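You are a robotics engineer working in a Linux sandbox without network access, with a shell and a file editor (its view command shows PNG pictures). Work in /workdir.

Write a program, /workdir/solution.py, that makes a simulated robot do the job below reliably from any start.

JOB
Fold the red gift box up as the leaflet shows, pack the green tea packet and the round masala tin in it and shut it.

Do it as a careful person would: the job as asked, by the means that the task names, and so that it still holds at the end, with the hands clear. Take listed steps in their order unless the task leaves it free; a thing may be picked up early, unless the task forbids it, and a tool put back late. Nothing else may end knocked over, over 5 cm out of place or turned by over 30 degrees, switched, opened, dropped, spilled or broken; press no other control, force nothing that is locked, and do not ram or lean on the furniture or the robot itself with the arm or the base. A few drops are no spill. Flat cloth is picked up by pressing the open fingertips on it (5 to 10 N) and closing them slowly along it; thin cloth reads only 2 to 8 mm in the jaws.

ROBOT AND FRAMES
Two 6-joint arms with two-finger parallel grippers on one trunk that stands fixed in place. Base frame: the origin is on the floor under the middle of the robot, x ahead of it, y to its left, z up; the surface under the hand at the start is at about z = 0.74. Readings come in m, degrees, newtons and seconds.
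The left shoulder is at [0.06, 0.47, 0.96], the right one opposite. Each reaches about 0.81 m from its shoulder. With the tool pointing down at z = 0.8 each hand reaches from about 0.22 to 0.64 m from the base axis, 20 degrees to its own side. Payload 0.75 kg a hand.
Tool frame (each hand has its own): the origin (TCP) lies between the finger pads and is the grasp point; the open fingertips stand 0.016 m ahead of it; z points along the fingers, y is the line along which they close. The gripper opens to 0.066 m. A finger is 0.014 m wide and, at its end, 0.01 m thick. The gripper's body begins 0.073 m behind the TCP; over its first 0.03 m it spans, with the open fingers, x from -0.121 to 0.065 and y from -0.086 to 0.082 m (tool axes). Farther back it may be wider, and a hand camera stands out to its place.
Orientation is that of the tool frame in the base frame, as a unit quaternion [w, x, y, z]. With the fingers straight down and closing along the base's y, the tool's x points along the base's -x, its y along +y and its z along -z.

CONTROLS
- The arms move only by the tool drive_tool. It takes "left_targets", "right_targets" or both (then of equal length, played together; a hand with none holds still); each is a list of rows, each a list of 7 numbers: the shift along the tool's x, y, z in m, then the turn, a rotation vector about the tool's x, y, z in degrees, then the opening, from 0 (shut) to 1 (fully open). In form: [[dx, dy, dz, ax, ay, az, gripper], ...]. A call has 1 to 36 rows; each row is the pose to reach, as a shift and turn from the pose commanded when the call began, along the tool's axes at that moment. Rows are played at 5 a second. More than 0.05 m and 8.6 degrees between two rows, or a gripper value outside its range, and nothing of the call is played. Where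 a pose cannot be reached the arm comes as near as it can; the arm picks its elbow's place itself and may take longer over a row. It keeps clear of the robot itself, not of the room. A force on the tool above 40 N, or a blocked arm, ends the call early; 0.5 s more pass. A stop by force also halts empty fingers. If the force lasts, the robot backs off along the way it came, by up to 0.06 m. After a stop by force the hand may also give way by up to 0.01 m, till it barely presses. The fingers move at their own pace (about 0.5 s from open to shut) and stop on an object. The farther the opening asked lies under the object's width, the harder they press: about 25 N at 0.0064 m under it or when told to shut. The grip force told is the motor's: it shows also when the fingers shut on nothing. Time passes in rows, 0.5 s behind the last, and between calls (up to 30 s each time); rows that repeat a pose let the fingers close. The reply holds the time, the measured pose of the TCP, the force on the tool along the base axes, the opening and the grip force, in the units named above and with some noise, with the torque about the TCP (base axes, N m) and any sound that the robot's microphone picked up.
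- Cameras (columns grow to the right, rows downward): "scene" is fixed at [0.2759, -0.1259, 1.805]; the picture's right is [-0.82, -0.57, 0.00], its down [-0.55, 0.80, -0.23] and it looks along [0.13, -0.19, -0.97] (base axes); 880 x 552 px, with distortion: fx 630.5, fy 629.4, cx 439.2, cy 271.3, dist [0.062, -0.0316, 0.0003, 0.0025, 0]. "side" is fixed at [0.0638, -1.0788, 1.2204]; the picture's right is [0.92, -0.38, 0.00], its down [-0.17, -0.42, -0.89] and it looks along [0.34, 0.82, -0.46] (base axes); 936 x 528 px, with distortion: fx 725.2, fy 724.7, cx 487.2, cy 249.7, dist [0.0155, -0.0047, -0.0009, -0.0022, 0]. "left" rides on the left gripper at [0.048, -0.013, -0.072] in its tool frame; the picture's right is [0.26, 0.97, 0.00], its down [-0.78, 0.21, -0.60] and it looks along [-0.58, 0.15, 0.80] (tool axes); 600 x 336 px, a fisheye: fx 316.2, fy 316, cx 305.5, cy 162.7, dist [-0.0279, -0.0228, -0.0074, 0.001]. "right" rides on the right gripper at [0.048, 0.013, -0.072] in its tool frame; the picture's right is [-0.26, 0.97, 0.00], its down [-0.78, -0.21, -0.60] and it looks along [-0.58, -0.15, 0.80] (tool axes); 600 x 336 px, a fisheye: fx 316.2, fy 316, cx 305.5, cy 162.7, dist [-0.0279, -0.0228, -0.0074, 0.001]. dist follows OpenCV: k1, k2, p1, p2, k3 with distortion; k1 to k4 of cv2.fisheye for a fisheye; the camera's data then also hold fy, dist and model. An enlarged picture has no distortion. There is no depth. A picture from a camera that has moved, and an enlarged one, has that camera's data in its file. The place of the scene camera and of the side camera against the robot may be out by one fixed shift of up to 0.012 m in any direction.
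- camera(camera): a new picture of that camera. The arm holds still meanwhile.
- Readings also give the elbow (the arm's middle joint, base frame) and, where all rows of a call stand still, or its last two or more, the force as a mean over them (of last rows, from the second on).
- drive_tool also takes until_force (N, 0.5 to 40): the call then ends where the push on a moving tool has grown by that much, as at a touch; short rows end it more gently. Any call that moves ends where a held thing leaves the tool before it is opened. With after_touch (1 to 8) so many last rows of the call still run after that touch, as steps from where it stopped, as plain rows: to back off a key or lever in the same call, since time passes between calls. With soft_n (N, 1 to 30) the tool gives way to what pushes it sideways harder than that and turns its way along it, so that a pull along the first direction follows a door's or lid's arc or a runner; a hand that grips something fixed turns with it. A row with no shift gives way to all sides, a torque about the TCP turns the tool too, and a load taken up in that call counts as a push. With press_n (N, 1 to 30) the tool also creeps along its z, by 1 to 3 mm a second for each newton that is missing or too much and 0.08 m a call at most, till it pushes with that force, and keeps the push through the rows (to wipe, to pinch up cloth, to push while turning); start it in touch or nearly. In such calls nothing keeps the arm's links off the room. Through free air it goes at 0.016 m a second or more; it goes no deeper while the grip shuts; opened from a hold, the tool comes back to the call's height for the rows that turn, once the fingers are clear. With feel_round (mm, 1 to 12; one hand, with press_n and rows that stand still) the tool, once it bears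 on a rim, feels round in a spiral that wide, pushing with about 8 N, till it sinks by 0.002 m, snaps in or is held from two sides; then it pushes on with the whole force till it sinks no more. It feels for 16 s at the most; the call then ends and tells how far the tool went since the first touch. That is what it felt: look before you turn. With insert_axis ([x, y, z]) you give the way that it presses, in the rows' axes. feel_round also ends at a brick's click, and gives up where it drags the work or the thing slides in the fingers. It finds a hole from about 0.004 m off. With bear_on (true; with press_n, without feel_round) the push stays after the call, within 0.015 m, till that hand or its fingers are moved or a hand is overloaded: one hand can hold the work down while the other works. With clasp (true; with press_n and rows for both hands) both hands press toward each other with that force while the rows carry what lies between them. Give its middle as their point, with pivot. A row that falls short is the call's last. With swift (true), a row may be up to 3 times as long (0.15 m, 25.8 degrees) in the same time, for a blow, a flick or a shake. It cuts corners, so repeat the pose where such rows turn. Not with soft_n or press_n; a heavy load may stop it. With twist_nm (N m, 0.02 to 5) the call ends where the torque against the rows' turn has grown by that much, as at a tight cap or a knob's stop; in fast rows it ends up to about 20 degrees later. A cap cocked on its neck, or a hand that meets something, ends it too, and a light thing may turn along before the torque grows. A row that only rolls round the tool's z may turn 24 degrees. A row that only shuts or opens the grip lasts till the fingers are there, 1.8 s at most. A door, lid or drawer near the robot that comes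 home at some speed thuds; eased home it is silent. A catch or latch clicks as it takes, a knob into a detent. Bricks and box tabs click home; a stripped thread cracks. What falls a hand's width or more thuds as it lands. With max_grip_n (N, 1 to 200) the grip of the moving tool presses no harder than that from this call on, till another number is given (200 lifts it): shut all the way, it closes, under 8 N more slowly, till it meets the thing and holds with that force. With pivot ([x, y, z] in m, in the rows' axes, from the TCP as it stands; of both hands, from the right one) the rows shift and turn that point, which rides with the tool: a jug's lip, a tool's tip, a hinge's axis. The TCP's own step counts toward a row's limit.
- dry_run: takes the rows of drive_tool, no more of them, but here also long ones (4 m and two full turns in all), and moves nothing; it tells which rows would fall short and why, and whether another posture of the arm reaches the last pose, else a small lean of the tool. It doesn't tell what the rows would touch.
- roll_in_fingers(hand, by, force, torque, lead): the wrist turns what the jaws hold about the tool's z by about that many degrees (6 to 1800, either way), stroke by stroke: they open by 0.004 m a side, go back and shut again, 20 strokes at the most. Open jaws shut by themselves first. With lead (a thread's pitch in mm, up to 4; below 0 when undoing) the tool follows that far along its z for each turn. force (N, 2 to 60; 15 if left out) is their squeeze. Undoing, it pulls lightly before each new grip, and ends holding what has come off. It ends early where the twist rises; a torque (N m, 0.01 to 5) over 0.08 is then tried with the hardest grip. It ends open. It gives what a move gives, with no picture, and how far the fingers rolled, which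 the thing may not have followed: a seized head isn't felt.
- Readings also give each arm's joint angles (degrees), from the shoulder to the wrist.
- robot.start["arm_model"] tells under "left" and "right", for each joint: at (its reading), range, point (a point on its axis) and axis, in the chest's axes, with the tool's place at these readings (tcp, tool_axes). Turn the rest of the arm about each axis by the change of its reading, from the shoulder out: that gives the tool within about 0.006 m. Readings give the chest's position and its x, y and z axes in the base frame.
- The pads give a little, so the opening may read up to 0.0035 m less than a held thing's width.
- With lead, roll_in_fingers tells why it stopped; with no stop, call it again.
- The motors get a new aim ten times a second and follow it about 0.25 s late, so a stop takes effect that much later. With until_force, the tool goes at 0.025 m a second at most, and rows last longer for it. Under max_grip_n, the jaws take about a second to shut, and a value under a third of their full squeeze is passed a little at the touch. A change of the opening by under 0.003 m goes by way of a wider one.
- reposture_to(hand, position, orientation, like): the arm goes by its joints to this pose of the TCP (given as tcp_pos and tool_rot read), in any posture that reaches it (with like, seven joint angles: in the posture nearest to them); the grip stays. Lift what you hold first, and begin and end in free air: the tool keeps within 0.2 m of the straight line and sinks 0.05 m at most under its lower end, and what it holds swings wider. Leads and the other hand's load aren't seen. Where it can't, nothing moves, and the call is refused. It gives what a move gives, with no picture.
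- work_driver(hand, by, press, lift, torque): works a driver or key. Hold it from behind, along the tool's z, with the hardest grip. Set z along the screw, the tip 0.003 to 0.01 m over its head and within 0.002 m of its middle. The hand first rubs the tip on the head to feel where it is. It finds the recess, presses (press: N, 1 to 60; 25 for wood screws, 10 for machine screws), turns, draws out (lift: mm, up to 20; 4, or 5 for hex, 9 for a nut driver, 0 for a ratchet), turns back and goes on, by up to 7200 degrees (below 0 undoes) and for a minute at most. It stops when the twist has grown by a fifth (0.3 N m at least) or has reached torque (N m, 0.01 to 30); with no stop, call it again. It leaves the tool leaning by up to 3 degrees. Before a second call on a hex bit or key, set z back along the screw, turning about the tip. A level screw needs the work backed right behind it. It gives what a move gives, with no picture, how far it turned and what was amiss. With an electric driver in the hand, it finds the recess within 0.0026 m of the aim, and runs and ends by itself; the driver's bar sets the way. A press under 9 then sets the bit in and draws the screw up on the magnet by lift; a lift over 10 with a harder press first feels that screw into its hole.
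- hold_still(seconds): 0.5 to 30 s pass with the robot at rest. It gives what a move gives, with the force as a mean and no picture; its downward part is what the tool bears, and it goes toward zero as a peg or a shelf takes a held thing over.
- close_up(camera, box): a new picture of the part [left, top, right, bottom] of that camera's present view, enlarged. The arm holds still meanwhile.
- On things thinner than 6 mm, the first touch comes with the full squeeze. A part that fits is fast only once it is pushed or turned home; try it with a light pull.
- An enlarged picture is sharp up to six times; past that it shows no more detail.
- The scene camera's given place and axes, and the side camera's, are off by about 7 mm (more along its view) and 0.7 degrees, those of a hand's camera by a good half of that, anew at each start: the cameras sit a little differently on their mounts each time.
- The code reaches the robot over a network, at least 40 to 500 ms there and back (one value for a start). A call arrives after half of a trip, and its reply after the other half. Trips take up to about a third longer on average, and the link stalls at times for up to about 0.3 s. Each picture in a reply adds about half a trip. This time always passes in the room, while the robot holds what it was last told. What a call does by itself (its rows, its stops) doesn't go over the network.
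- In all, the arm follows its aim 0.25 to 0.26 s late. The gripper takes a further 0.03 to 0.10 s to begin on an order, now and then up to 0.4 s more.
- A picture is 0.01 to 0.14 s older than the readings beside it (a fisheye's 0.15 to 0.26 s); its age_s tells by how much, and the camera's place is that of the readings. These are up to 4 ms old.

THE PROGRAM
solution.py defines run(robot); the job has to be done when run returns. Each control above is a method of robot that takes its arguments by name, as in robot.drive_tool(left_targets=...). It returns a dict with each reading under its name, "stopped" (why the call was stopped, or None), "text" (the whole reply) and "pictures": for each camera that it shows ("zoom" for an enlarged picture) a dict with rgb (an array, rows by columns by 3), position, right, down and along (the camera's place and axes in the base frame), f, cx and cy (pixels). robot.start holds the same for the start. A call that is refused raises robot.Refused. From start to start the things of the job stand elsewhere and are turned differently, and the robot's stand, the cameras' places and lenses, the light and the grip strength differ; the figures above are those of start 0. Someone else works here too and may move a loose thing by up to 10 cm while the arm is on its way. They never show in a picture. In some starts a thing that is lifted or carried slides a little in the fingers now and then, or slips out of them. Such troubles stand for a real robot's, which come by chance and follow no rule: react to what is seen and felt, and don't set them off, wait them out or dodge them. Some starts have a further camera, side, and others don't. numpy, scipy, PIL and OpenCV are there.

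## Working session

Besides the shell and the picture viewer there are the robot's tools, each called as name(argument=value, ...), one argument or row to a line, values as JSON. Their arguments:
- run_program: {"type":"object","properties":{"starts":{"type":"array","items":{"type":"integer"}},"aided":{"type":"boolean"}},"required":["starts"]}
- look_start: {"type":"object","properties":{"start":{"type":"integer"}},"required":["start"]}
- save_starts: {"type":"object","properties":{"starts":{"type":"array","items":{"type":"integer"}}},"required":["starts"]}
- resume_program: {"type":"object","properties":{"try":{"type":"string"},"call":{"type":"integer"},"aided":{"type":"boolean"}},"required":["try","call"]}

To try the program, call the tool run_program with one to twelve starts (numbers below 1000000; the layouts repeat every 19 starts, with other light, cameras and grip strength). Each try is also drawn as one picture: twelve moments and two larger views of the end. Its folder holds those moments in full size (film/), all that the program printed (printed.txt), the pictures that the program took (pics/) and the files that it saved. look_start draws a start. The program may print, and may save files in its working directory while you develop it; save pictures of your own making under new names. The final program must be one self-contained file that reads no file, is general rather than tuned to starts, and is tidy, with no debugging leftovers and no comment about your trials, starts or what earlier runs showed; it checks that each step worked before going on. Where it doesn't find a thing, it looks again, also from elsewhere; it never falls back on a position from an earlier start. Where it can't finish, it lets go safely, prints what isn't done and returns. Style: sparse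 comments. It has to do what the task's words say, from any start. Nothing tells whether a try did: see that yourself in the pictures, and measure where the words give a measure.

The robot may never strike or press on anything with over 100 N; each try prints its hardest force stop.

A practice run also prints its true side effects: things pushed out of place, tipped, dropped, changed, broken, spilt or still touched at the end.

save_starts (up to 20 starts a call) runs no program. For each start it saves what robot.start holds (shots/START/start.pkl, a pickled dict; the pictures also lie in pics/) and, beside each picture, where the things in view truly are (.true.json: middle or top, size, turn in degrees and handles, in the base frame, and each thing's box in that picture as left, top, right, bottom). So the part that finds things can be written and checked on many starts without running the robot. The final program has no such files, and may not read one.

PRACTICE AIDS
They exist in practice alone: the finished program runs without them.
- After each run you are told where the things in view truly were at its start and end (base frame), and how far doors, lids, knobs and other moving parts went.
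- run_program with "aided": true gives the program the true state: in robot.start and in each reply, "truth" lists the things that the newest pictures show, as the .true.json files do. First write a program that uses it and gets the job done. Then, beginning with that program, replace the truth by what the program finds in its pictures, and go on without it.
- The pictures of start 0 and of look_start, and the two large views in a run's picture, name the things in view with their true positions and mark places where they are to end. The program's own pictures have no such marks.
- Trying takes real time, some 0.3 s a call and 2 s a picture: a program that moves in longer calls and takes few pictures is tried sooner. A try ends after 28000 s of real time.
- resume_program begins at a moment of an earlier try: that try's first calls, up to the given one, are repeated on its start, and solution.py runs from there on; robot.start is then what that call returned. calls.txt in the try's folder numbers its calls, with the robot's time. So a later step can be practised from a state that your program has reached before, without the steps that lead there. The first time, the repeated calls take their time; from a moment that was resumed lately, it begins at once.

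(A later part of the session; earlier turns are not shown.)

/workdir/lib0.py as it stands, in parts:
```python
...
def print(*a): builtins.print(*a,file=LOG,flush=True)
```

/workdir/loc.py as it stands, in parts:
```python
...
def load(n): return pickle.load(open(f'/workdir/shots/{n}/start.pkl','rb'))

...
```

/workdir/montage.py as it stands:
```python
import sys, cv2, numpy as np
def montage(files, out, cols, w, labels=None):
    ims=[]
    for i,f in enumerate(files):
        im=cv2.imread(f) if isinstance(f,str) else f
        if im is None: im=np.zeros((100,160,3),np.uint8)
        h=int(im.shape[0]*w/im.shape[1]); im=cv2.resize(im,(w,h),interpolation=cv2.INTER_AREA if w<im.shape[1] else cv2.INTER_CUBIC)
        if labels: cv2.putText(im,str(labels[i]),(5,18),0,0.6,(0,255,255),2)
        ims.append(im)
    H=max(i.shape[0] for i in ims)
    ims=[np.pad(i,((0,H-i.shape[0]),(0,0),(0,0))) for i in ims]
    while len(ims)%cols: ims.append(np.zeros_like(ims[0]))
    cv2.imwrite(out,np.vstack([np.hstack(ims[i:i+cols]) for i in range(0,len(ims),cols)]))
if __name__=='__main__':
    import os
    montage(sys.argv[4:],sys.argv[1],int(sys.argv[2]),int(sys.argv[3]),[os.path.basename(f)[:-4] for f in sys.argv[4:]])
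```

```bash
cd /workdir && for f in e14 e15 e25 e26 e34 e36 e39 e40 e41 e42 e43 e44; do echo "#### $f"; cat $f.py; done
```

```text
#### e14
def run(robot):
    d=Dev(robot); b=d.b; a=d.r; n='front wall'
    d.look('0')
    for phi1 in (48,78):
        p1(d,V(40,-56,2),-Y,X,57.5,d.ang(n),phi1,N=24 if d.ang(n)<4 else 14)
    e0=d.ang(n); d.look('up',(40,-60,20),.15)
    def ent(g,back):
        p,R,_,_=front(40,57.5,e0,g,lam=62); return (p+(20-back)*R[:,2]+(g/2-6)*np.cross(X,R[:,2]),R,g,0)
    travel(d,ent(44,60),high=.84); go(d,[ent(44,0)],step=.012); d.sh('entry')
    p0=ent(44,0)[0]; p1_,R,_,_=front(40,38,62,0)
    go(d,[(p0+(p1_-p0)*t,R,44*(1-t),1) for t in (.15,.3,.5,.7,.85,1,1,1)]); d.sh('shut')
    go(d,[front(40,38,90,0,1)],turn=5); d.sh('90')
    slide(d,(.335,-.15),-105,front(40,38,90,0)); d.sh('slid')
    go(d,[front(40,38,f,0,2) for f in range(90,137,5)]+[front(40,38,136,0,2)]*2); d.sh('136')
    b.take(robot.hold_still(seconds=5))
    go(d,[front(40,38,f,0,1) for f in range(130,84,-5)]+[front(40,38,84,g,0) for g in (10,25,40,40)]+[front(40,80,84,40,0)]); d.sh('free'); d.look('end')
#### e15
def run(robot):
    d=Dev(robot); b=d.b; a=d.r; n='front wall'
    e0=d.ang(n)
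    def ent(g,back,off):
        p,R,_,_=front(40,46,e0,g,lam=62); return (p+(11-back)*R[:,2]+off*np.cross(X,R[:,2]),R,g,0)
    travel(d,ent(36,45,6),high=.84); go(d,[ent(36,0,6)],step=.012); d.sh('entry')
    go(d,[ent(24,0,0),ent(12,0,0),ent(0,0,0),ent(0,0,0),ent(0,0,0)]); d.sh('shut')
    go(d,[front(40,35,62,0,2)],step=.004); d.sh('62')
    go(d,[front(40,35,f,0,1) for f in (70,80,90)],turn=5); d.sh('90')
    slide(d,(.335,-.15),-105,front(40,35,90,0)); d.sh('slid')
    go(d,[front(40,35,f,0,2) for f in range(90,137,5)]+[front(40,35,136,0,2)]*2); d.sh('136')
    b.take(robot.hold_still(seconds=5))
    go(d,[front(40,35,f,0,1) for f in range(130,84,-5)]+[front(40,35,84,g,0) for g in (10,25,40,40)]+[front(40,80,84,40,0)]); d.sh('free'); d.look('end')
#### e25
def run(robot):
    d=Dev(robot,('right',)); b=d.b; a=d.r
    d.look('0',(0,-20,20),.3)
    F=lambda f,g=0,N=3,lam=None,r=35: front(40,r,f,g,N,lam=lam,off=max(g/2-1,0))
    for top in (143,147,151):
        g=2+22*sind(top-139)+1.5
        go(d,[F(f,0,2) for f in range(int(d.ang('front wall')),137,5)]+[F(137,g)]+[F(top,g,4,139)]*3,step=.003); d.sh(top)
        b.take(robot.hold_still(seconds=5)); d.sh('held')
        go(d,[F(137,g,1)]+[F(f,0,1) for f in range(132,84,-5)]); d.sh('back')
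        go(d,[front(40,35,86,g,0) for g in (10,25,30,30,30)]); d.sh('free'); d.look('rest',(0,-20,20),.3)
        go(d,[front(40,35,86,g,0) for g in (15,0,0,0)]); d.upd()
#### e26
def run(robot):
    d=Dev(robot,('right',)); b=d.b; a=d.r; n='right back ear'
    go(d,[front(40,35,86,g,0) for g in (10,25,40,40)]+[front(40,80,86,40,0)]); d.look('0',(0,0,60),.3,cam='scene')
    for phi1 in (30,70,70):
        p1(d,V(83.3,79,2),X,-Y,52,d.ang(n),phi1,N=24 if d.ang(n)<4 else 14,high=.88)
        if d.ang(n)>26: break
    d.look('ear',(100,80,20),.15); e0=d.ang(n)
    H=V(83.3,56,1); gam=30
    def hold(phi,eps,g,back=0,N=0):
        t=V(0,cosd(phi),sind(phi)); m=V(0,-sind(phi),cosd(phi)); e=cosd(eps)*X+sind(eps)*m
        z=-(cosd(gam)*e+sind(gam)*t)
        return (H+33*t+29*e-back*z,aimed(z,-t),g,N)
    def ent(g,back,off):
        R=hold(0,56,0)[1]; return (H+39*Y+40*V(cosd(e0),0,sind(e0))+(10-back)*R[:,2]+off*V(-sind(56),0,cosd(56)),R,g,0)
    travel(d,ent(28,40,5),flip=True,high=.9); b.settle('right',tol=.0015); go(d,[ent(28,0,5)],step=.012); d.sh('entry')
    go(d,[ent(20,0,2),ent(12,0,1),ent(0,0,1),ent(0,0,2),ent(0,0,3)]); d.sh('shut')
    go(d,[hold(0,56,0,N=2),hold(0,56,0,N=2)],step=.004); d.sh('56')
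    go(d,[hold(0,56,6),hold(0,56,6),hold(0,56,0),hold(0,56,0),hold(0,56,0)]); d.sh('56')
    for ph,ep in ((15,52),(30,45),(60,25),(80,5),(95,-5),(115,-12),(134,-20),(142,-26),(146,-28)):
        go(d,[hold(ph,ep,0,N=1 if ph<140 else 4)],turn=5); d.sh('%d %d'%(ph,ep))
    d.look('',(50,50,60),.3)
    b.take(robot.hold_still(seconds=6)); d.sh('held')
    go(d,[hold(134,-20,0),hold(115,-12,0),hold(95,-5,0),hold(86,0,0),hold(86,0,20),hold(86,0,36),hold(86,0,36,back=50)]); d.sh('free'); d.look('end',(50,50,60),.3)
    b.repose('left',d.l.aim); pin(d,(-115,0,2),X); d.look('pinned',(0,0,60),.3)
#### e34
def run(robot):
    d=Dev(robot,('right','left')); b=d.b; a=d.r; s=-1
    d.look('0',(0,0,40),.3)
    n='left inner wall'
    for k in range(3):
        p1(d,V(s*148.7,0,2),s*X,Y,56.6,d.ang(n)+d.ang('left wall top'),44 if d.ang(n)<4 else 70,N=24 if d.ang(n)<4 else 14,high=.9 if k==0 else .7,hold=2,most=42)
        d.look('p1',(-150,0,10),.2)
        if d.ang(n)+d.ang('left wall top')>14: break
    P=lambda eps,zc,r=42,back=0: earpose(s,1,eps,zc,-15,54,84,r=r,back=back)
    travel(d,P(-18,20,back=45),flip=True,high=1.0)
    rimpin(d,1,N=18,g=60)
    b.settle('right',tol=.002); go(d,[P(-18,16)],step=.02); d.sh('behind')
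    go(d,[P(e,z,r) for e,z,r in ((0,17,40),(20,17,40),(38,18,40),(55,18,40),(72,19,40),(90,19,40),(115,18,41),(137,16,43),(144,15,44))],step=.008); d.sh(146)
    b.take(robot.hold_still(seconds=5)); d.sh('held'); d.look('',(0,0,40),.3)
    go(d,[P(e,z) for e,z in ((120,14),(100,12),(85,11),(60,11))],step=.008)
    go(d,[P(60,11,back=70)],step=.015); d.sh('free'); d.upd()
    F=lambda eps,g,phi=85,**k: pinchear(s,-1,eps,phi,g,e0=38,**k)
    travel(d,F(-4,30,86,up=40)); b.settle('right',tol=.002); go(d,[F(-4,30,86)],step=.015)
    go(d,[F(-4,g,86) for g in (15,0,0,0)]); d.sh('shut')
    go(d,[F(x,0) for x in list(range(10,150,15))+[152]]); d.sh(152)
    b.take(robot.hold_still(seconds=5))
    go(d,[F(130,0),F(110,0),F(95,0,86),F(88,0,88),F(88,0,88)])
    go(d,[F(88,g,88) for g in (8,16,24,24)]+[F(88,24,88,up=40)]); d.sh('free'); d.look('ears',(0,0,40),.3)
    e0=d.ang(n)+d.ang('left wall top')
    P=lambda o,bend,g=50,**k: rollpose(s,o,bend,g,h=7,**k)
    p,R,g,_=P(0,e0); p[2]=max(3,p[2])
    travel(d,(p+V(s*10,0,40),R,g,0),high=.8); go(d,[(p+V(s*10,0,8),R,g,0)]); b.settle('right'); go(d,[(p+V(s*8,0,0),R,g,0),(p,R,g,0)],step=.003); d.look('at edge',(0,0,40),.3)
    go(d,[(p+V(-3*s,0,0),R,g,0),(p+V(-5*s,0,4),R,g,0),P(10,30),P(20,33),P(32,36),P(48,39)],step=.004); d.sh('48 39')
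    if d.b.reply and abs(a.force[2])>20: return
    for o,be,bx in ((62,42,None),(73,48,None),(79,60,None),(82,75,None),(84,88,None),(86,98,None),(86,110,None),(87,122,None),(88,135,95),(89,150,90),(90,165,88)):
        ok=go(d,[P(o,be,bx=bx)],step=.004)
        if be in (60,98,135,165): d.sh('%d %d'%(o,be))
        if a.force[2]>25: break
    Q=lambda z,g,N=0: (V(s*(83.6-max(g-7,0)/2),-12,z),R,g,N)
    go(d,[Q(30,12),Q(32,7)]+[Q(32,0)]*5,limit=12); d.sh('shut')
    for N in (5,10,15,20,25,30):
        go(d,[Q(30,0,N)]*2,step=.002); d.sh('down %d'%N)
        if 'click' in b.reply['text']: break
    go(d,[Q(31,0,0)]+[(V(s*83.6,-12,31),R,g,0) for g in (12,24,24)]+[(V(s*83.6,-12,80),R,24,0)],limit=200); d.look('end',(0,0,40),.3)
#### e36
def run(robot):
    d=Dev(robot,('right',)); b=d.b; a=d.r; s=-1
    d.look('0',(0,0,40),.3)
    e0=17
    P=lambda o,bend,g=0,**k: rollpose(s,o,bend,g,h=12,**k)
    p,R,g,_=P(0,e0); p[2]=3
    def T(x,z,lean,N=0):
        w=V(-s*sind(lean),0,-cosd(lean)); return (V(s*x,-12,z),aimed(w,Y),0,N*w)
    C=lambda x,z,lean=35: T(x+10*cosd(lean),z-10*sind(lean),lean)
    travel(d,(p+V(s*10,0,40),R,g,0),high=.8); go(d,[(p+V(s*10,0,8),R,g,0)]); b.settle('right'); go(d,[(p+V(s*8,0,0),R,g,0),(p,R,g,0)],step=.003); d.look('at edge',(0,0,40),.3)
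    go(d,[(p+V(-3*s,0,0),R,g,0),P(5,30),P(10,34),P(20,38),P(32,40),P(48,42)],step=.006); d.sh('48 42')
    go(d,[P(62,42),P(75,42)],step=.008); d.sh('75 42')
    b.take(robot.hold_still(seconds=2))
    go(d,[P(60,38),P(40,34),C(175,70,15),C(165,30),C(150,18)],step=.015); d.sh('rest'); d.look('',(0,0,40),.3)
    for w in (C(132,20),C(128,25),C(121,35),C(111,43),C(99,48),C(87,50),C(86,58),C(85,66),C(82,71),C(79,69),T(86.5,62.5,35,6),T(84.5,61.5,20,10),T(83,60,0,14),T(83,60,0,14),T(82,63,0),T(72,66,0),T(58,69,0)):
        go(d,[w],step=.006); d.sh(str(w[0].round()))
    F=lambda x,z,bx=None,N=0: (V(s*(x+(50 if bx is None else bx-x)/2),-12,z),R,50 if bx is None else bx-x,N)
    for w in ((56,69,100),(50,58,98),(48,45,94),(52,35,89),(60,26,88),(72,22,87)):
        go(d,[F(*w)],step=.006); d.sh(str(w))
    Q=lambda z,g,N=0: (V(s*(83.6-max(g-7,0)/2),-12,z),R,g,N)
    go(d,[Q(22,12),Q(22,7)]+[Q(22,0)]*5,limit=15); d.sh('shut')
    for N in (5,10,15,20,25,30):
        if 'click' in b.reply['text']: break
        go(d,[Q(21,0,N)]*2,step=.002); d.sh('down %d'%N)
    go(d,[Q(22,0,0)]+[(V(s*83.6,-12,22),R,g,0) for g in (12,24,24)]+[(V(s*83.6,-12,80),R,24,0)],limit=200); d.look('end',(0,0,40),.3)
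#### e39
def run(robot):
    d=Dev(robot,('right',)); b=d.b; a=d.r; s=-1
    repin(d,N=16)
    d.look('0',(0,0,40),.3)
    def I(x,z,lean,g,N=0):
        w=V(-s*sind(lean),0,-cosd(lean)); return (V(s*(x+g/2*cosd(lean)),-12,z-g/2*sind(lean)),aimed(w,Y),g,N)
    O=lambda x,z,lean,ox=88.5: I(x,z,lean,(ox-x)/cosd(lean))
    go(d,[I(100,100,10,30),I(112,100,28,66)],step=.012); d.sh('rest')
    go(d,[I(110,80,28,66),I(102,68,28,66),I(82,69,28,66),I(62,67,28,66),O(62,66,28,102),O(58,65,28,93),O(52,63,28)],step=.006); d.sh('28')
    for w in (O(48,50,14),O(50,35,0),O(53,22,0,88),O(58,14,0,88),O(64,11,0,87),O(68,11,0,87)):
        go(d,[w],step=.006); d.sh(str(w[0].round()))
    R=aimed(-Z,Y)
    Q=lambda z,g,N=0: (V(s*(83.6-max(g-7,0)/2),-12,z),R,g,N)
    go(d,[Q(11,14),Q(11,10),Q(11,7)]+[Q(11,0)]*5,limit=22); d.sh('shut')
    for N in (5,10,15,20,25,30):
        if 'click' in b.heard: break
        go(d,[Q(11,0,N)]*2,step=.002); d.sh('down %d'%N)
    go(d,[Q(11,0,0)]+[(V(s*83.6,-12,12),R,g,0) for g in (12,24,24)]+[(V(s*83.6,-12,80),R,24,0)],limit=200); d.look('end',(0,0,40),.3)
#### e40
def run(robot):
    d=Dev(robot,('right',)); b=d.b; a=d.r; s=-1
    d.look('0',(0,0,40),.3)
    R=aimed(-Z,Y); T=lambda z,N=0: (V(s*83.6,-5,z),R,0,N)
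    go(d,[T(80),T(66)]); b.settle('right'); go(d,[T(60)],step=.003)
    for N in (6,12,18,24):
        go(d,[T(60,N)]*2); d.sh('rim %d'%N)
    go(d,[T(60),T(90)],step=.01); d.look('pressed',(0,0,40),.3)
    W=lambda w,g=50,**k: wingpose(s,w,g,60,**k)
    travel(d,W(-20,back=40),high=1.0); b.settle('right',tol=.0015); go(d,[W(-20)],step=.015); d.look('behind',(s*60,40,130),.12)
    for ws in ((0,15,30),(45,60),(75,90),(100,110)):
        go(d,[W(w) for w in ws],step=.008); d.sh(ws[-1])
    d.look('110',(s*60,40,130),.12)
    go(d,[W(122,yA=66),W(135,yA=60)],step=.008); d.sh(135)
    go(d,[W(146,yA=57),W(158,yA=57),W(158,yA=57)],step=.008); d.sh(158)
    b.take(robot.hold_still(seconds=5)); d.sh('held'); d.look('158',(s*60,40,130),.12)
    go(d,[W(135,yA=60),W(110),W(90),W(75),W(75,back=50)],step=.012); d.sh('free'); d.look('end',(s*60,40,130),.12); d.look('end',(0,0,80),.3)
#### e41
def run(robot):
    d=Dev(robot); b=d.b; a=d.r; s=-1
    R=aimed(-Z,Y); G=lambda z,g,N=0: (V(s*83.6,-12,z),R,g,N)
    p,L=d.l.goal(); b.move(left=[(p+V(0,.03,.06),L)])
    go(d,[G(30,g) for g in (0,12,24,24)]+[G(85,24)],limit=200)
    d.look('0',(0,0,40),.3)
    if d.T['']['tilt']>5: return
    W=lambda w,g=50,**k: wingpose(s,w,g,60,z=112,**k)
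    travel(d,W(-20,back=40),high=1.0)
    holdfront(d,1); d.look('held',(0,0,80),.3)
    b.settle('right',tol=.0015); go(d,[W(-20)],step=.015); d.look('behind',(s*60,40,130),.12)
    for ws in ((0,15,30),(45,60),(75,90),(100,110)):
        go(d,[W(w) for w in ws],step=.008); d.sh(ws[-1])
    go(d,[W(122,yA=66),W(135,yA=60)],step=.008); d.sh(135)
    go(d,[W(146,yA=57),W(158,yA=57),W(158,yA=57)],step=.008); d.sh(158)
    b.take(robot.hold_still(seconds=5)); d.sh('held'); d.look('158',(0,40,130),.12,cam='scene')
    go(d,[W(135,yA=60),W(110),W(90),W(75),W(75,back=50)],step=.012); d.sh('free'); d.look('end',(s*60,40,130),.12); d.look('end',(0,0,80),.3)
#### e42
def run(robot):
    d=Dev(robot,('right',)); b=d.b; s=-1
    R=aimed(-Z,Y); G=lambda z,g,N=0: (V(s*83.6,-12,z),R,g,N)
    go(d,[G(80,24),G(30,24),G(30,8),G(30,0),G(30,0),G(30,0,8),G(30,0,8)],limit=20)
    a=d.l; p,R=a.pose(); up=R.T@Z
    for k in range(5):
        note(((a.pose()[0]-d.c)@d.B*1000).round(1),a.force,a.width,b.reply['stopped'],angles(b.reply))
        b.take(robot.drive_tool(left_targets=[[*map(float,up*t),0,0,0,a.width/OPEN] for t in (.007,.014,.02)]))
    note(b.reply['text'])
    d.look('0',(80,0,40),.2,cam='scene')
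#### e43
def run(robot):
    d=Dev(robot,('right',)); b=d.b; a=d.r; s=-1
    b.take(robot.drive_tool(left_targets=[[0,0,0,0,0,0,g] for g in (.2,.45,.45,.45)])); d.l.sync(); d.l.grip=.03
    b.repose('left',d.l.nearest(d.l.pose()[0]+V(0,0,.07),d.l.pose()[1],d.l.q)[0])
    p,L=d.l.goal(); b.move(left=[(p+V(-.05,.2,.08),L)])
    d.look('0',(0,0,40),.3)
    R=aimed(-Z,Y); G=lambda z,g,N=0: (V(s*83.6,-26,z),R,g,N)
    travel(d,G(80,26),high=1.0); b.settle('right',tol=.0015); go(d,[G(30,26),G(30,8),G(30,0),G(30,0),G(30,0),G(30,0)],limit=15); d.sh('grip')
    slide(d,(.41,-.14),272,G(30,0),lift=3); d.sh('turned')
    go(d,[G(30,g) for g in (0,12,26,26)]+[G(85,26)],limit=200); d.look('1',(0,0,60),.3,cam='scene')
    s=1
    W=lambda w,g=50,**k: wingpose(s,w,g,60,z=112,**k)
    travel(d,W(-20,back=40),high=1.03)
    holdfront(d,-1); d.look('held',(0,0,80),.3)
    b.settle('right',tol=.0015); go(d,[W(-20)],step=.015)
    go(d,[W(w) for w in range(0,111,11)]+[W(122,yA=66),W(135,yA=60),W(146,yA=57),W(158,yA=57),W(158,yA=57)],step=.008); d.sh(158)
    b.take(robot.hold_still(seconds=5))
    go(d,[W(135,yA=60),W(110),W(90),W(75),W(75,back=50)],step=.012); d.sh('free')
    letfront(d); p,L=d.l.goal(); b.move(left=[(p+V(0,.15,.05),L)]); d.look('end',(0,40,130),.15,cam='scene')
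    T=lambda th,g,**k: tuckpinch(th,g,sx=1,**k)
    travel(d,T(0,30,back=45),high=1.03); b.settle('right',tol=.002); go(d,[T(0,30)],step=.015); d.look('round',(0,40,150),.2)
    go(d,[T(0,g) for g in (15,0,0,0)]+[T(0,0,N=4)]); d.sh('shut')
    for ths in ((10,20,30),(40,50,60),(70,80,88)):
        go(d,[T(t,0,N=4) for t in ths]); d.sh(ths[-1])
    d.look('bent',(0,40,130),.2); b.take(robot.hold_still(seconds=4))
    go(d,[T(t,0,N=2) for t in (78,68,58,48)]+[T(48,g) for g in (8,20,26)]+[T(48,26,back=45)]); d.look('tuck',(0,40,130),.2)
#### e44
def run(robot):
    d=Dev(robot); b=d.b; a=d.r
    d.look('0',(0,20,110),.25)
    P=lambda lid,th,**k: vgrip(lid,th,sx=1,**k)
    travel(d,P(0,47,r=40,gap=12,back=35),high=1.0); b.settle('right',tol=.0015)
    go(d,[P(0,47,r=40,gap=12,back=5)],step=.012)
    go(d,[P(0,th,r=r,gap=gap) for th,r,gap in ((60,37,12),(75,34,12),(90,32,12),(100,31,10))],step=.005); b.settle('right',tol=.0015); d.sh(100)
    def A(lid,lean,g,ra):
        c,al=lidframe(lid); w=-dirn(al-lean); m=dirn(al-lean+90)
        return (c-ra*dirn(al)+dirn(al-90)+m*g/2,aimed(w,X),g,0)
    go(d,[A(*w) for w in ((0,0,31,10),(10,7,31,14),(20,14,31,18))],step=.01); d.sh('loose')
    go(d,[A(*w) for w in ((26,15,27.5,21),(32,16,24,24),(38,17,24,25))],step=.015); d.sh('tight')
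    go(d,[A(*w) for w in ((48,19,24,26),(58,21,24,27),(70,23,24,28))],step=.015); d.sh('in')
    go(d,[A(*w) for w in ((72,38,28,27),(74,56,42,26),(76,76,62,25),(83,83,62,25),(90,90,62,25))],step=.012); d.sh('shut')
    p,R,g,_=A(90,90,62,25)
    go(d,[(p,R,g,5)]*2); d.sh('press'); d.look('',(0,0,70),.2); b.take(robot.hold_still(seconds=4))
    go(d,[(p,R,g,0),(p+60*Z,R,g,0)],step=.01); d.sh('up'); b.take(robot.hold_still(seconds=20)); d.look('end',(0,0,60),.2)
```

```bash
cd /workdir; cat vis.py loc.py; ls shots/16 shots/16/pics; ls runs | tail -5
```

```text
import numpy as np, cv2
from scipy.spatial.transform import Rotation as Rot
from scipy.ndimage import map_coordinates
HALF=[(0,-103.5),(5,-105),(8.7,-108.5),(10,-113.5),(83.3,-113.5),(83.3,-112),(111,-110.5),(135.2,-96),(135.2,-62),(132,-58),(100,-58),None,(100,-56),(143.9,-56),(143.9,-53.5),(205.3,-50.5),(205.3,-42),None,(205.3,-20),(205.3,20),None,(205.3,42),
 (205.3,50.5),(143.9,53.5),(143.9,56),(100,56),None,(100,58),(132,58),(135.2,62),(135.2,96),(111,110.5),(86,112),None,(86,117),(95,121.5),(102,127),(116.7,143.5),(127.5,162),(127.5,200.5),(79,219),None,(73.5,226),(73.5,255),(72,263),(67.5,270),(60,274.3),(52,275.5),(0,275.5)]
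def outline(step=3,half=None):
    half=half or HALF; P=[];N=[]
    for a,b in zip(half,half[1:]):
        if a is None or b is None: continue
        a=np.array(a,float); b=np.array(b,float); L=np.linalg.norm(b-a)
        if L<4 or (56<=abs(a[1])<=58 and a[1]==b[1] and max(a[0],b[0])>99 and min(a[0],b[0])<=100): continue
        n=max(1,int(L/step))
        for t in (np.arange(n)+.5)/n: P.append(a+(b-a)*t); N.append([(b-a)[1]/L,-(b-a)[0]/L])
    P=np.array(P);N=np.array(N); P=np.r_[P,P*[-1,1]]; N=np.r_[N,N*[-1,1]]
    return np.c_[P,np.zeros(len(P))]/1000,np.c_[N,np.zeros(len(P))]
def cam_pose(c): return np.array(c['position'],float),Rot.from_matrix(np.c_[c['right'],c['down'],c['along']]).as_matrix()
def project(c,Q):
    x,y,z=Q[...,0],Q[...,1],Q[...,2]; m=c.get('model'); d=c.get('dist')
    if m=='fisheye':
        r=np.hypot(x,y)+1e-12; t=np.minimum(np.arctan2(r,z),1.25); t2=t*t
        k=t*(1+t2*(d[0]+t2*(d[1]+t2*(d[2]+t2*d[3]))))/r*np.where(t<1.25,1,9); a,b=x*k,y*k
    else:
        z=np.maximum(z,1e-3); a,b=x/z,y/z
        if d is not None:
            r=np.minimum(a*a+b*b,1.2); k=1+r*(d[0]+r*(d[1]+r*d[4])); a,b=a*k+2*d[2]*a*b+d[3]*(r+2*a*a),b*k+d[2]*(r+2*b*b)+2*d[3]*a*b
    return np.stack([c['cx']+c['f']*a,c['cy']+c.get('fy',c['f'])*b],-1)
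def redness(rgb):
    f=cv2.GaussianBlur(rgb.astype(np.float32),(0,0),0.7)
    return (f[...,0]-f[...,1])/(f[...,0]+15),f
def fit_flat(c,P,N,pose=None,ranges=(45,30,20,12,7,4,3,3),dbg=None):
    """P,N: outline in base frame. returns camera pose"""
    p,R=pose or cam_pose(c); red,f=redness(c['rgb']); H,W=red.shape
    val=f.max(-1); rg=f[...,0]-f[...,1]
    isred=((red>0.36)&(np.abs(f[...,1]-f[...,2])<0.14*f[...,0])&(val>45)).astype(np.float32)
    grey=((red<0.2)&(val>0.3*np.percentile(val,90))).astype(np.float32)
    for rng in ranges:
        def uv(d): return project(c,(P-p-d[:3])@(Rot.from_rotvec(d[3:]).as_matrix()@R))
        u=uv(np.zeros(6)); n=project(c,(P+N*0.001-p)@R)-u; t=project(c,(P+np.cross([0,0,1],N)*0.001-p)@R)-u
        m=np.c_[t[:,1],-t[:,0]]; m/=np.linalg.norm(m,axis=1)[:,None]+1e-9; sc=(m*n).sum(1); m*=np.sign(sc)[:,None]; sc=np.abs(sc)
        s=np.arange(-rng,rng+.1,.5); G=u[:,None]+m[:,None]*s[None,:,None]
        S=lambda im,o: map_coordinates(im,[G[...,1]+m[:,1:]*o,G[...,0]+m[:,:1]*o],order=1,cval=0)
        out=(2+3*sc)[:,None]
        sc_=(S(rg,-.8)-S(rg,.8))*S(isred,-2.5)*S(isred,-4)*S(grey,out)*S(grey,out+2)
        sc_=sc_*np.exp(-.5*(s/(rng*.8))**2)
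        k=sc_.argmax(1); ok=(sc_.max(1)>6)&(k>0)&(k<len(s)-1); e=s[k]
        J=np.stack([((uv(np.eye(6)[i]*1e-4)-u)*m).sum(1)/1e-4 for i in range(6)],1)
        d=np.zeros(6); pr=np.diag([1/0.02**2]*3+[1/0.15**2]*3)
        for it in range(8):
            r=e-J@d; w=ok/(1+(r/max(rng*.25,.6))**2)**2*(4/max(rng,4))**2
            A=J.T@(J*w[:,None])+pr; d=np.linalg.solve(A,J.T@(w*e))
        p=p+d[:3]; R=Rot.from_rotvec(d[3:]).as_matrix()@R
    r=e-J@d; good=ok&(np.abs(r)<1.5)
    if dbg is not None:
        im=cv2.resize(c['rgb'][...,::-1],None,fx=2,fy=2)
        for q,g in zip(project(c,(P-p)@R),good):
            if abs(q).max()<2000: cv2.circle(im,tuple((q*2+.5).astype(int)),1,(0,255,0) if g else (255,0,0),-1)
        dbg.append(im)
    return p,R,dict(n=good.sum(),rms=np.sqrt(np.mean(r[good]**2)) if good.any() else 9,cov=np.linalg.inv(A),res=np.where(good,r/sc,np.nan))
import pickle,sys
exec(open('/workdir/src/a_motion.py').read())
exec(open('/workdir/src/b_shapes.py').read())
np.set_printoptions(precision=3,suppress=True,linewidth=200)
def load(n): return pickle.load(open(f'/workdir/shots/{n}/start.pkl','rb'))

def feas(a,P,R,C,yaw,flip=False):
    """P (n,3) mm->m box frame, R (n,3,3); C (m,3), yaw (m) deg -> room deg (m), q"""
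    B=about(2,np.radians(yaw)); p=C[:,None]+np.einsum('mij,nj->mni',B,P); M=B[:,None]@R[None]
    q,room=a.ik(p,M,flip); jump=np.abs(np.diff(q,axis=1)).max((1,2))
    return np.degrees(np.minimum(np.minimum(room.min(1),0.9-jump),np.abs(q[...,4]).min(1)-0.15)),q

PARTS=['tip','tip','fing','fing','rail','cam','bulk','wrist']
def clear(p,R,g,ang,skip=()):
    B=gripper(g); out=[]
    for n,(S,t) in unfold(ang).items():
        d=gap_to(B,(DOTS[n]@S.T+t-p)@R).min(1)-1
        if n in skip: d[:2]=99
        out.append((d.min(),PARTS[d.argmin()],n))
    z=(corners(B)@R.T+p)[16:,2]; out.append((z.min(),PARTS[2+z.argmin()//8],'board'))
    return sorted(out,key=lambda o:o[0])
def fmt(o,k=3): return ' '.join('%s/%s %.0f'%(b,str(c).replace("'",""),a) for a,b,c in o[:k])
shots/16:
pics
start.pkl

shots/16/pics:
000_left.json
000_left.png
000_left.true.json
000_right.json
000_right.png
000_right.true.json
000_scene.json
000_scene.png
000_scene.true.json
000_side.json
000_side.png
000_side.true.json
059_start16
060_start16
061_start16
062_start16
063_start16
```

```bash
cd /workdir && python3 montage.py v/m.png 2 880 shots/16/pics/000_scene.png shots/16/pics/000_side.png shots/16/pics/000_right.png shots/16/pics/000_left.png; cat an2.py; cat shots/16/pics/000_right.json; echo; ls runs/063_start16 runs/063_start16/pics | head -80
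```

```text
import pickle
from lib0 import *; from vis import *; from kin import *
from scipy.optimize import least_squares
out=pickle.load(open('fits.pkl','rb'))
def grav(ch,q):
    p,R,P,A=ch.fk(q)
    ms=[(1,0.8,(P[1]+P[2])/2),(2,0.32,(P[2]+P[3])/2),(3,0.41,P[4]*.6+P[3]*.4),(4,0.12,(P[4]+P[5])/2),(5,0.75,p-R@[0.01,0,0.11])]
    return np.array([sum(A[j]@np.cross(x-P[j],[0,0,-9.81*m]) for k,m,x in ms if k>=j) for j in range(6)])
for run,D0 in out.items():
  st=pickle.load(open('shots/%s/start.pkl'%run.split('start')[1],'rb'))
  for h in ('right','left'):
    ch=Chain(st,h); D=[d for d in D0 if d['h']==h and d['fit'][2]['n']>100 and 'touch' not in d['tag']]
    for d in D:
        d['q']=np.radians(d['rd'][h+'_joint angles'])[JOINTS]; d['tau']=grav(ch,d['q'])
        d['tp']=np.array(d['rd'][h+'_tcp_pos']); d['TR']=quat(d['rd'][h+'_tool_rot'])
    print(run,h,'fk err',max(np.linalg.norm(ch.fk(d['q'])[0]-d['tp']) for d in D))
    def res(x,mode,show=False):
        r=[]
        for d in D:
            dq=x[:6]+(x[12:18]*d['tau']+x[18:24]*np.tanh(d['tau']/0.03) if mode else 0)
            p,R,_,_=ch.fk(d['q']+dq); p1,R1,_,_=ch.fk(d['q']); p=p-p1+d['tp']; R=R@R1.T@d['TR']
            c0,C0=cam_pose(d['pic']); cl=d['TR'].T@(c0-d['tp'])+x[6:9]; Cl=Rot.from_rotvec(x[9:12]).as_matrix()@d['TR'].T@C0
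            c=p+R@cl; C=R@Cl; pf,Rf,i=d['fit']
            dR=Rf@C.T; tip=p+R@[0,0,.016]
            r.append(np.r_[(pf+dR@(tip-c)-tip-np.r_[x[24:26],0])*1000,np.degrees(rv(dR))*4])
        if show: return np.array(r)
        return np.r_[np.ravel(r),x[:6]/0.05,x[6:9]/0.003,x[9:12]/0.007,x[12:18]/0.02,x[18:24]/0.02,x[24:26]/0.0007]
    for mode in (0,1):
        s=least_squares(res,np.zeros(26),args=(mode,)); x=s.x; r=res(x,mode,True)
        print(' rms mm',np.round(r[:,:3].std(0),1),'deg',np.round(r[:,3:].std(0)/4,2),'off',np.round(np.degrees(x[:6]),1),'mount',np.round(x[6:9]*1000,1),np.round(np.degrees(x[9:12]),1))
        if mode: print('   flex deg/Nm',np.round(np.degrees(x[12:18]),2),'lash',np.round(np.degrees(x[18:24]),2))
{"position": [0.2799, -0.1203, 1.0732], "right": [0.2542, 0.9669, -0.0207], "down": [0.7847, -0.1938, 0.5887], "along": [0.5653, -0.166, -0.808], "f": 316.2, "cx": 305.5, "cy": 162.7, "fy": 316.0, "dist": [-0.0279, -0.0228, -0.0074, 0.001], "model": "fisheye", "age_s": 0.19}
runs/063_start16:
calls.txt
film
film.png
log.txt
pics
printed.txt
solution.py

runs/063_start16/pics:
538_zoom.json
538_zoom.png
541_side.json
541_side.png
542_zoom.json
542_zoom.png
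557_zoom.json
557_zoom.png
562_zoom.json
562_zoom.png
```

View /workdir/v/m.png

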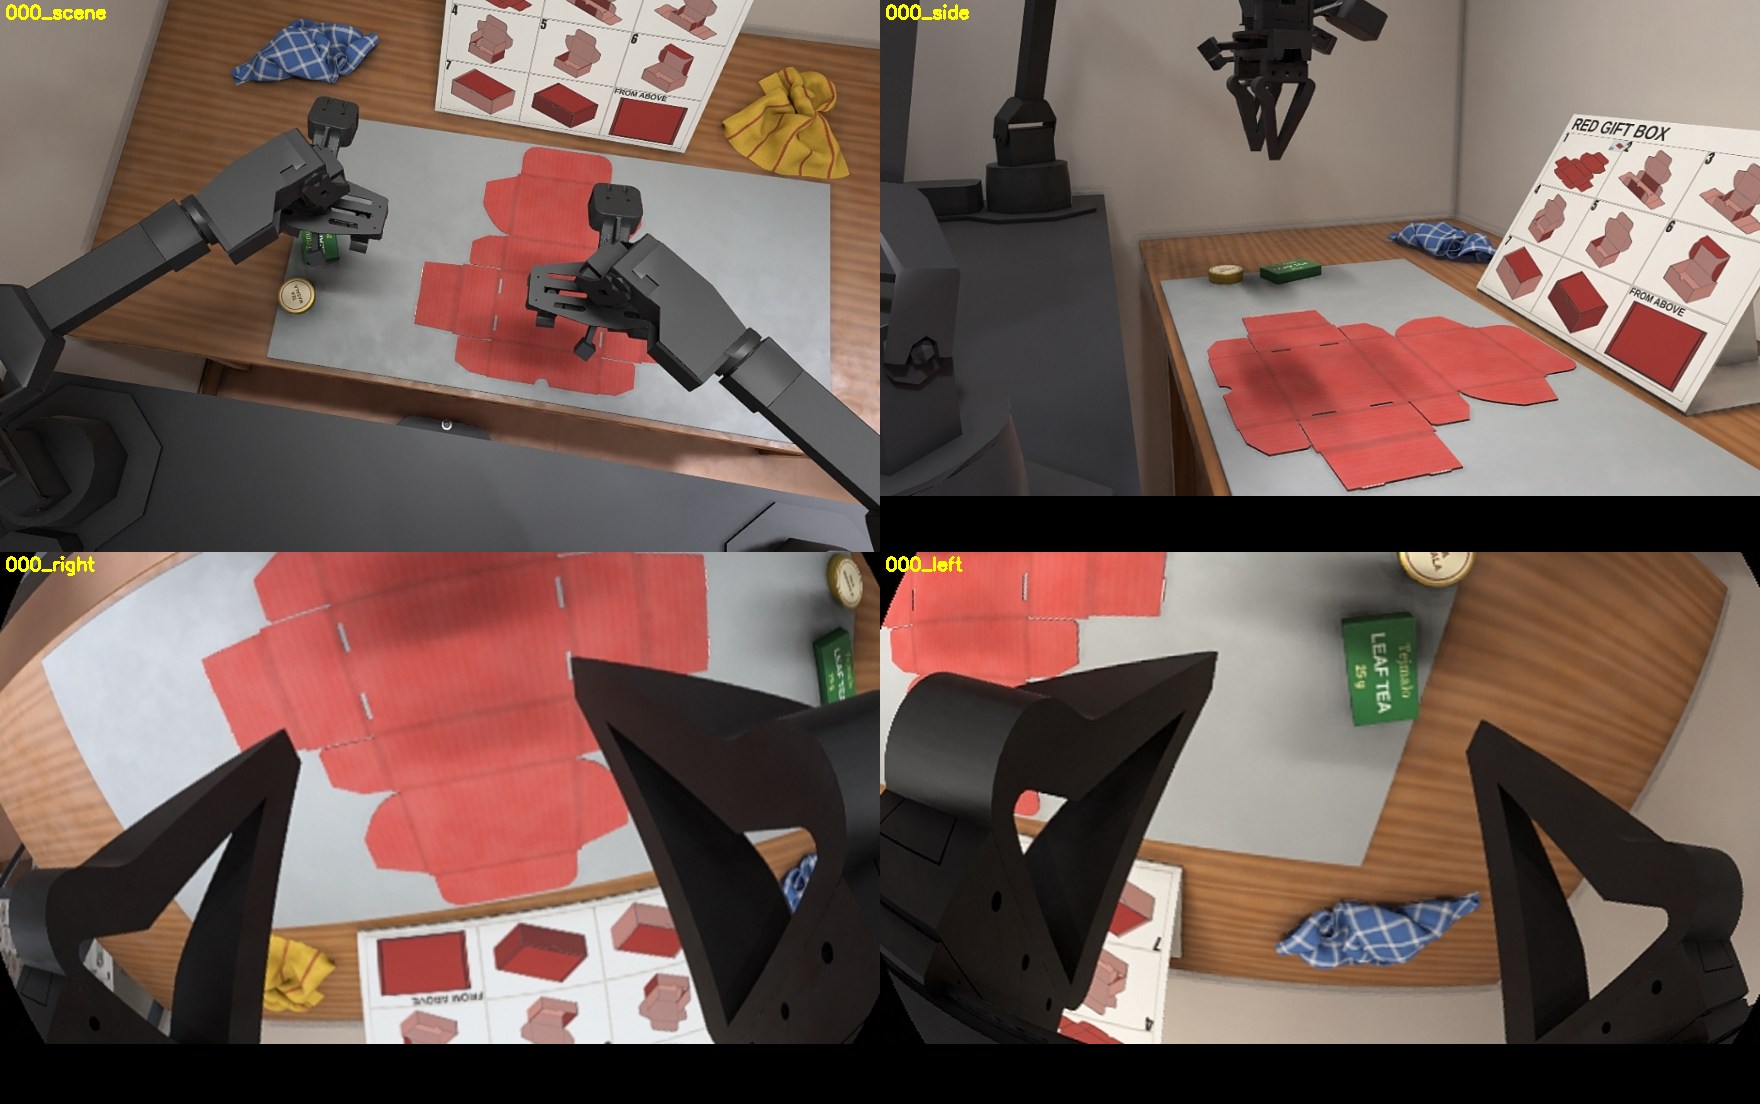

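```bash
cd /workdir && python3 - <<'E'
import glob,json
for f in sorted(glob.glob('runs/0[3-6]*/pics/*.json')):
    if 'true' in f: continue
    c=json.load(open(f))
    if 'position' in c and c['position'][2]>1.6 or 'right' in f.split('/')[-1] or 'left' in f.split('/')[-1]: print(f[5:8],f.split('/')[-1][:-5],round(c['f']),end=' | ')
E
ls shots/*/pics/000_scene.png | wc -l; python3 montage.py v/m2.png 4 470 $(for i in $(seq 0 18); do echo shots/$i/pics/000_scene.png; done)
```

```text
030 177_scene 637 | 030 178_zoom 1390 | 031 217_scene 637 | 031 218_zoom 1390 | 032 245_scene 637 | 032 246_zoom 1396 | 032 265_zoom 2822 | 032 266_left 316 | 033 247_scene 637 | 033 248_zoom 1396 | 033 262_left 316 | 033 267_left 316 | 033 271_left 316 | 035 074_scene 637 | 035 075_zoom 1380 | 036 146_scene 637 | 036 147_zoom 1385 | 036 157_zoom 1430 | 036 206_zoom 1424 | 037 147_left 316 | 037 151_left 316 | 037 177_left 316 | 037 208_left 316 | 038 209_left 316 | 038 211_scene 637 | 038 212_zoom 1390 | 038 254_left 316 | 039 256_left 316 | 041 147_scene 637 | 041 148_zoom 1385 | 043 274_scene 637 | 043 275_zoom 1395 | 044 277_zoom 1395 | 045 278_zoom 1395 | 046 278_zoom 1395 | 054 463_scene 637 | 054 464_zoom 2958 | 055 467_scene 637 | 055 468_zoom 2983 | 057 447_scene 637 | 057 448_zoom 2144 | 058 449_zoom 2144 | 058 480_scene 637 | 058 481_zoom 3237 | 059 501_scene 637 | 059 502_zoom 1406 | 059 520_zoom 2646 | 19
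```

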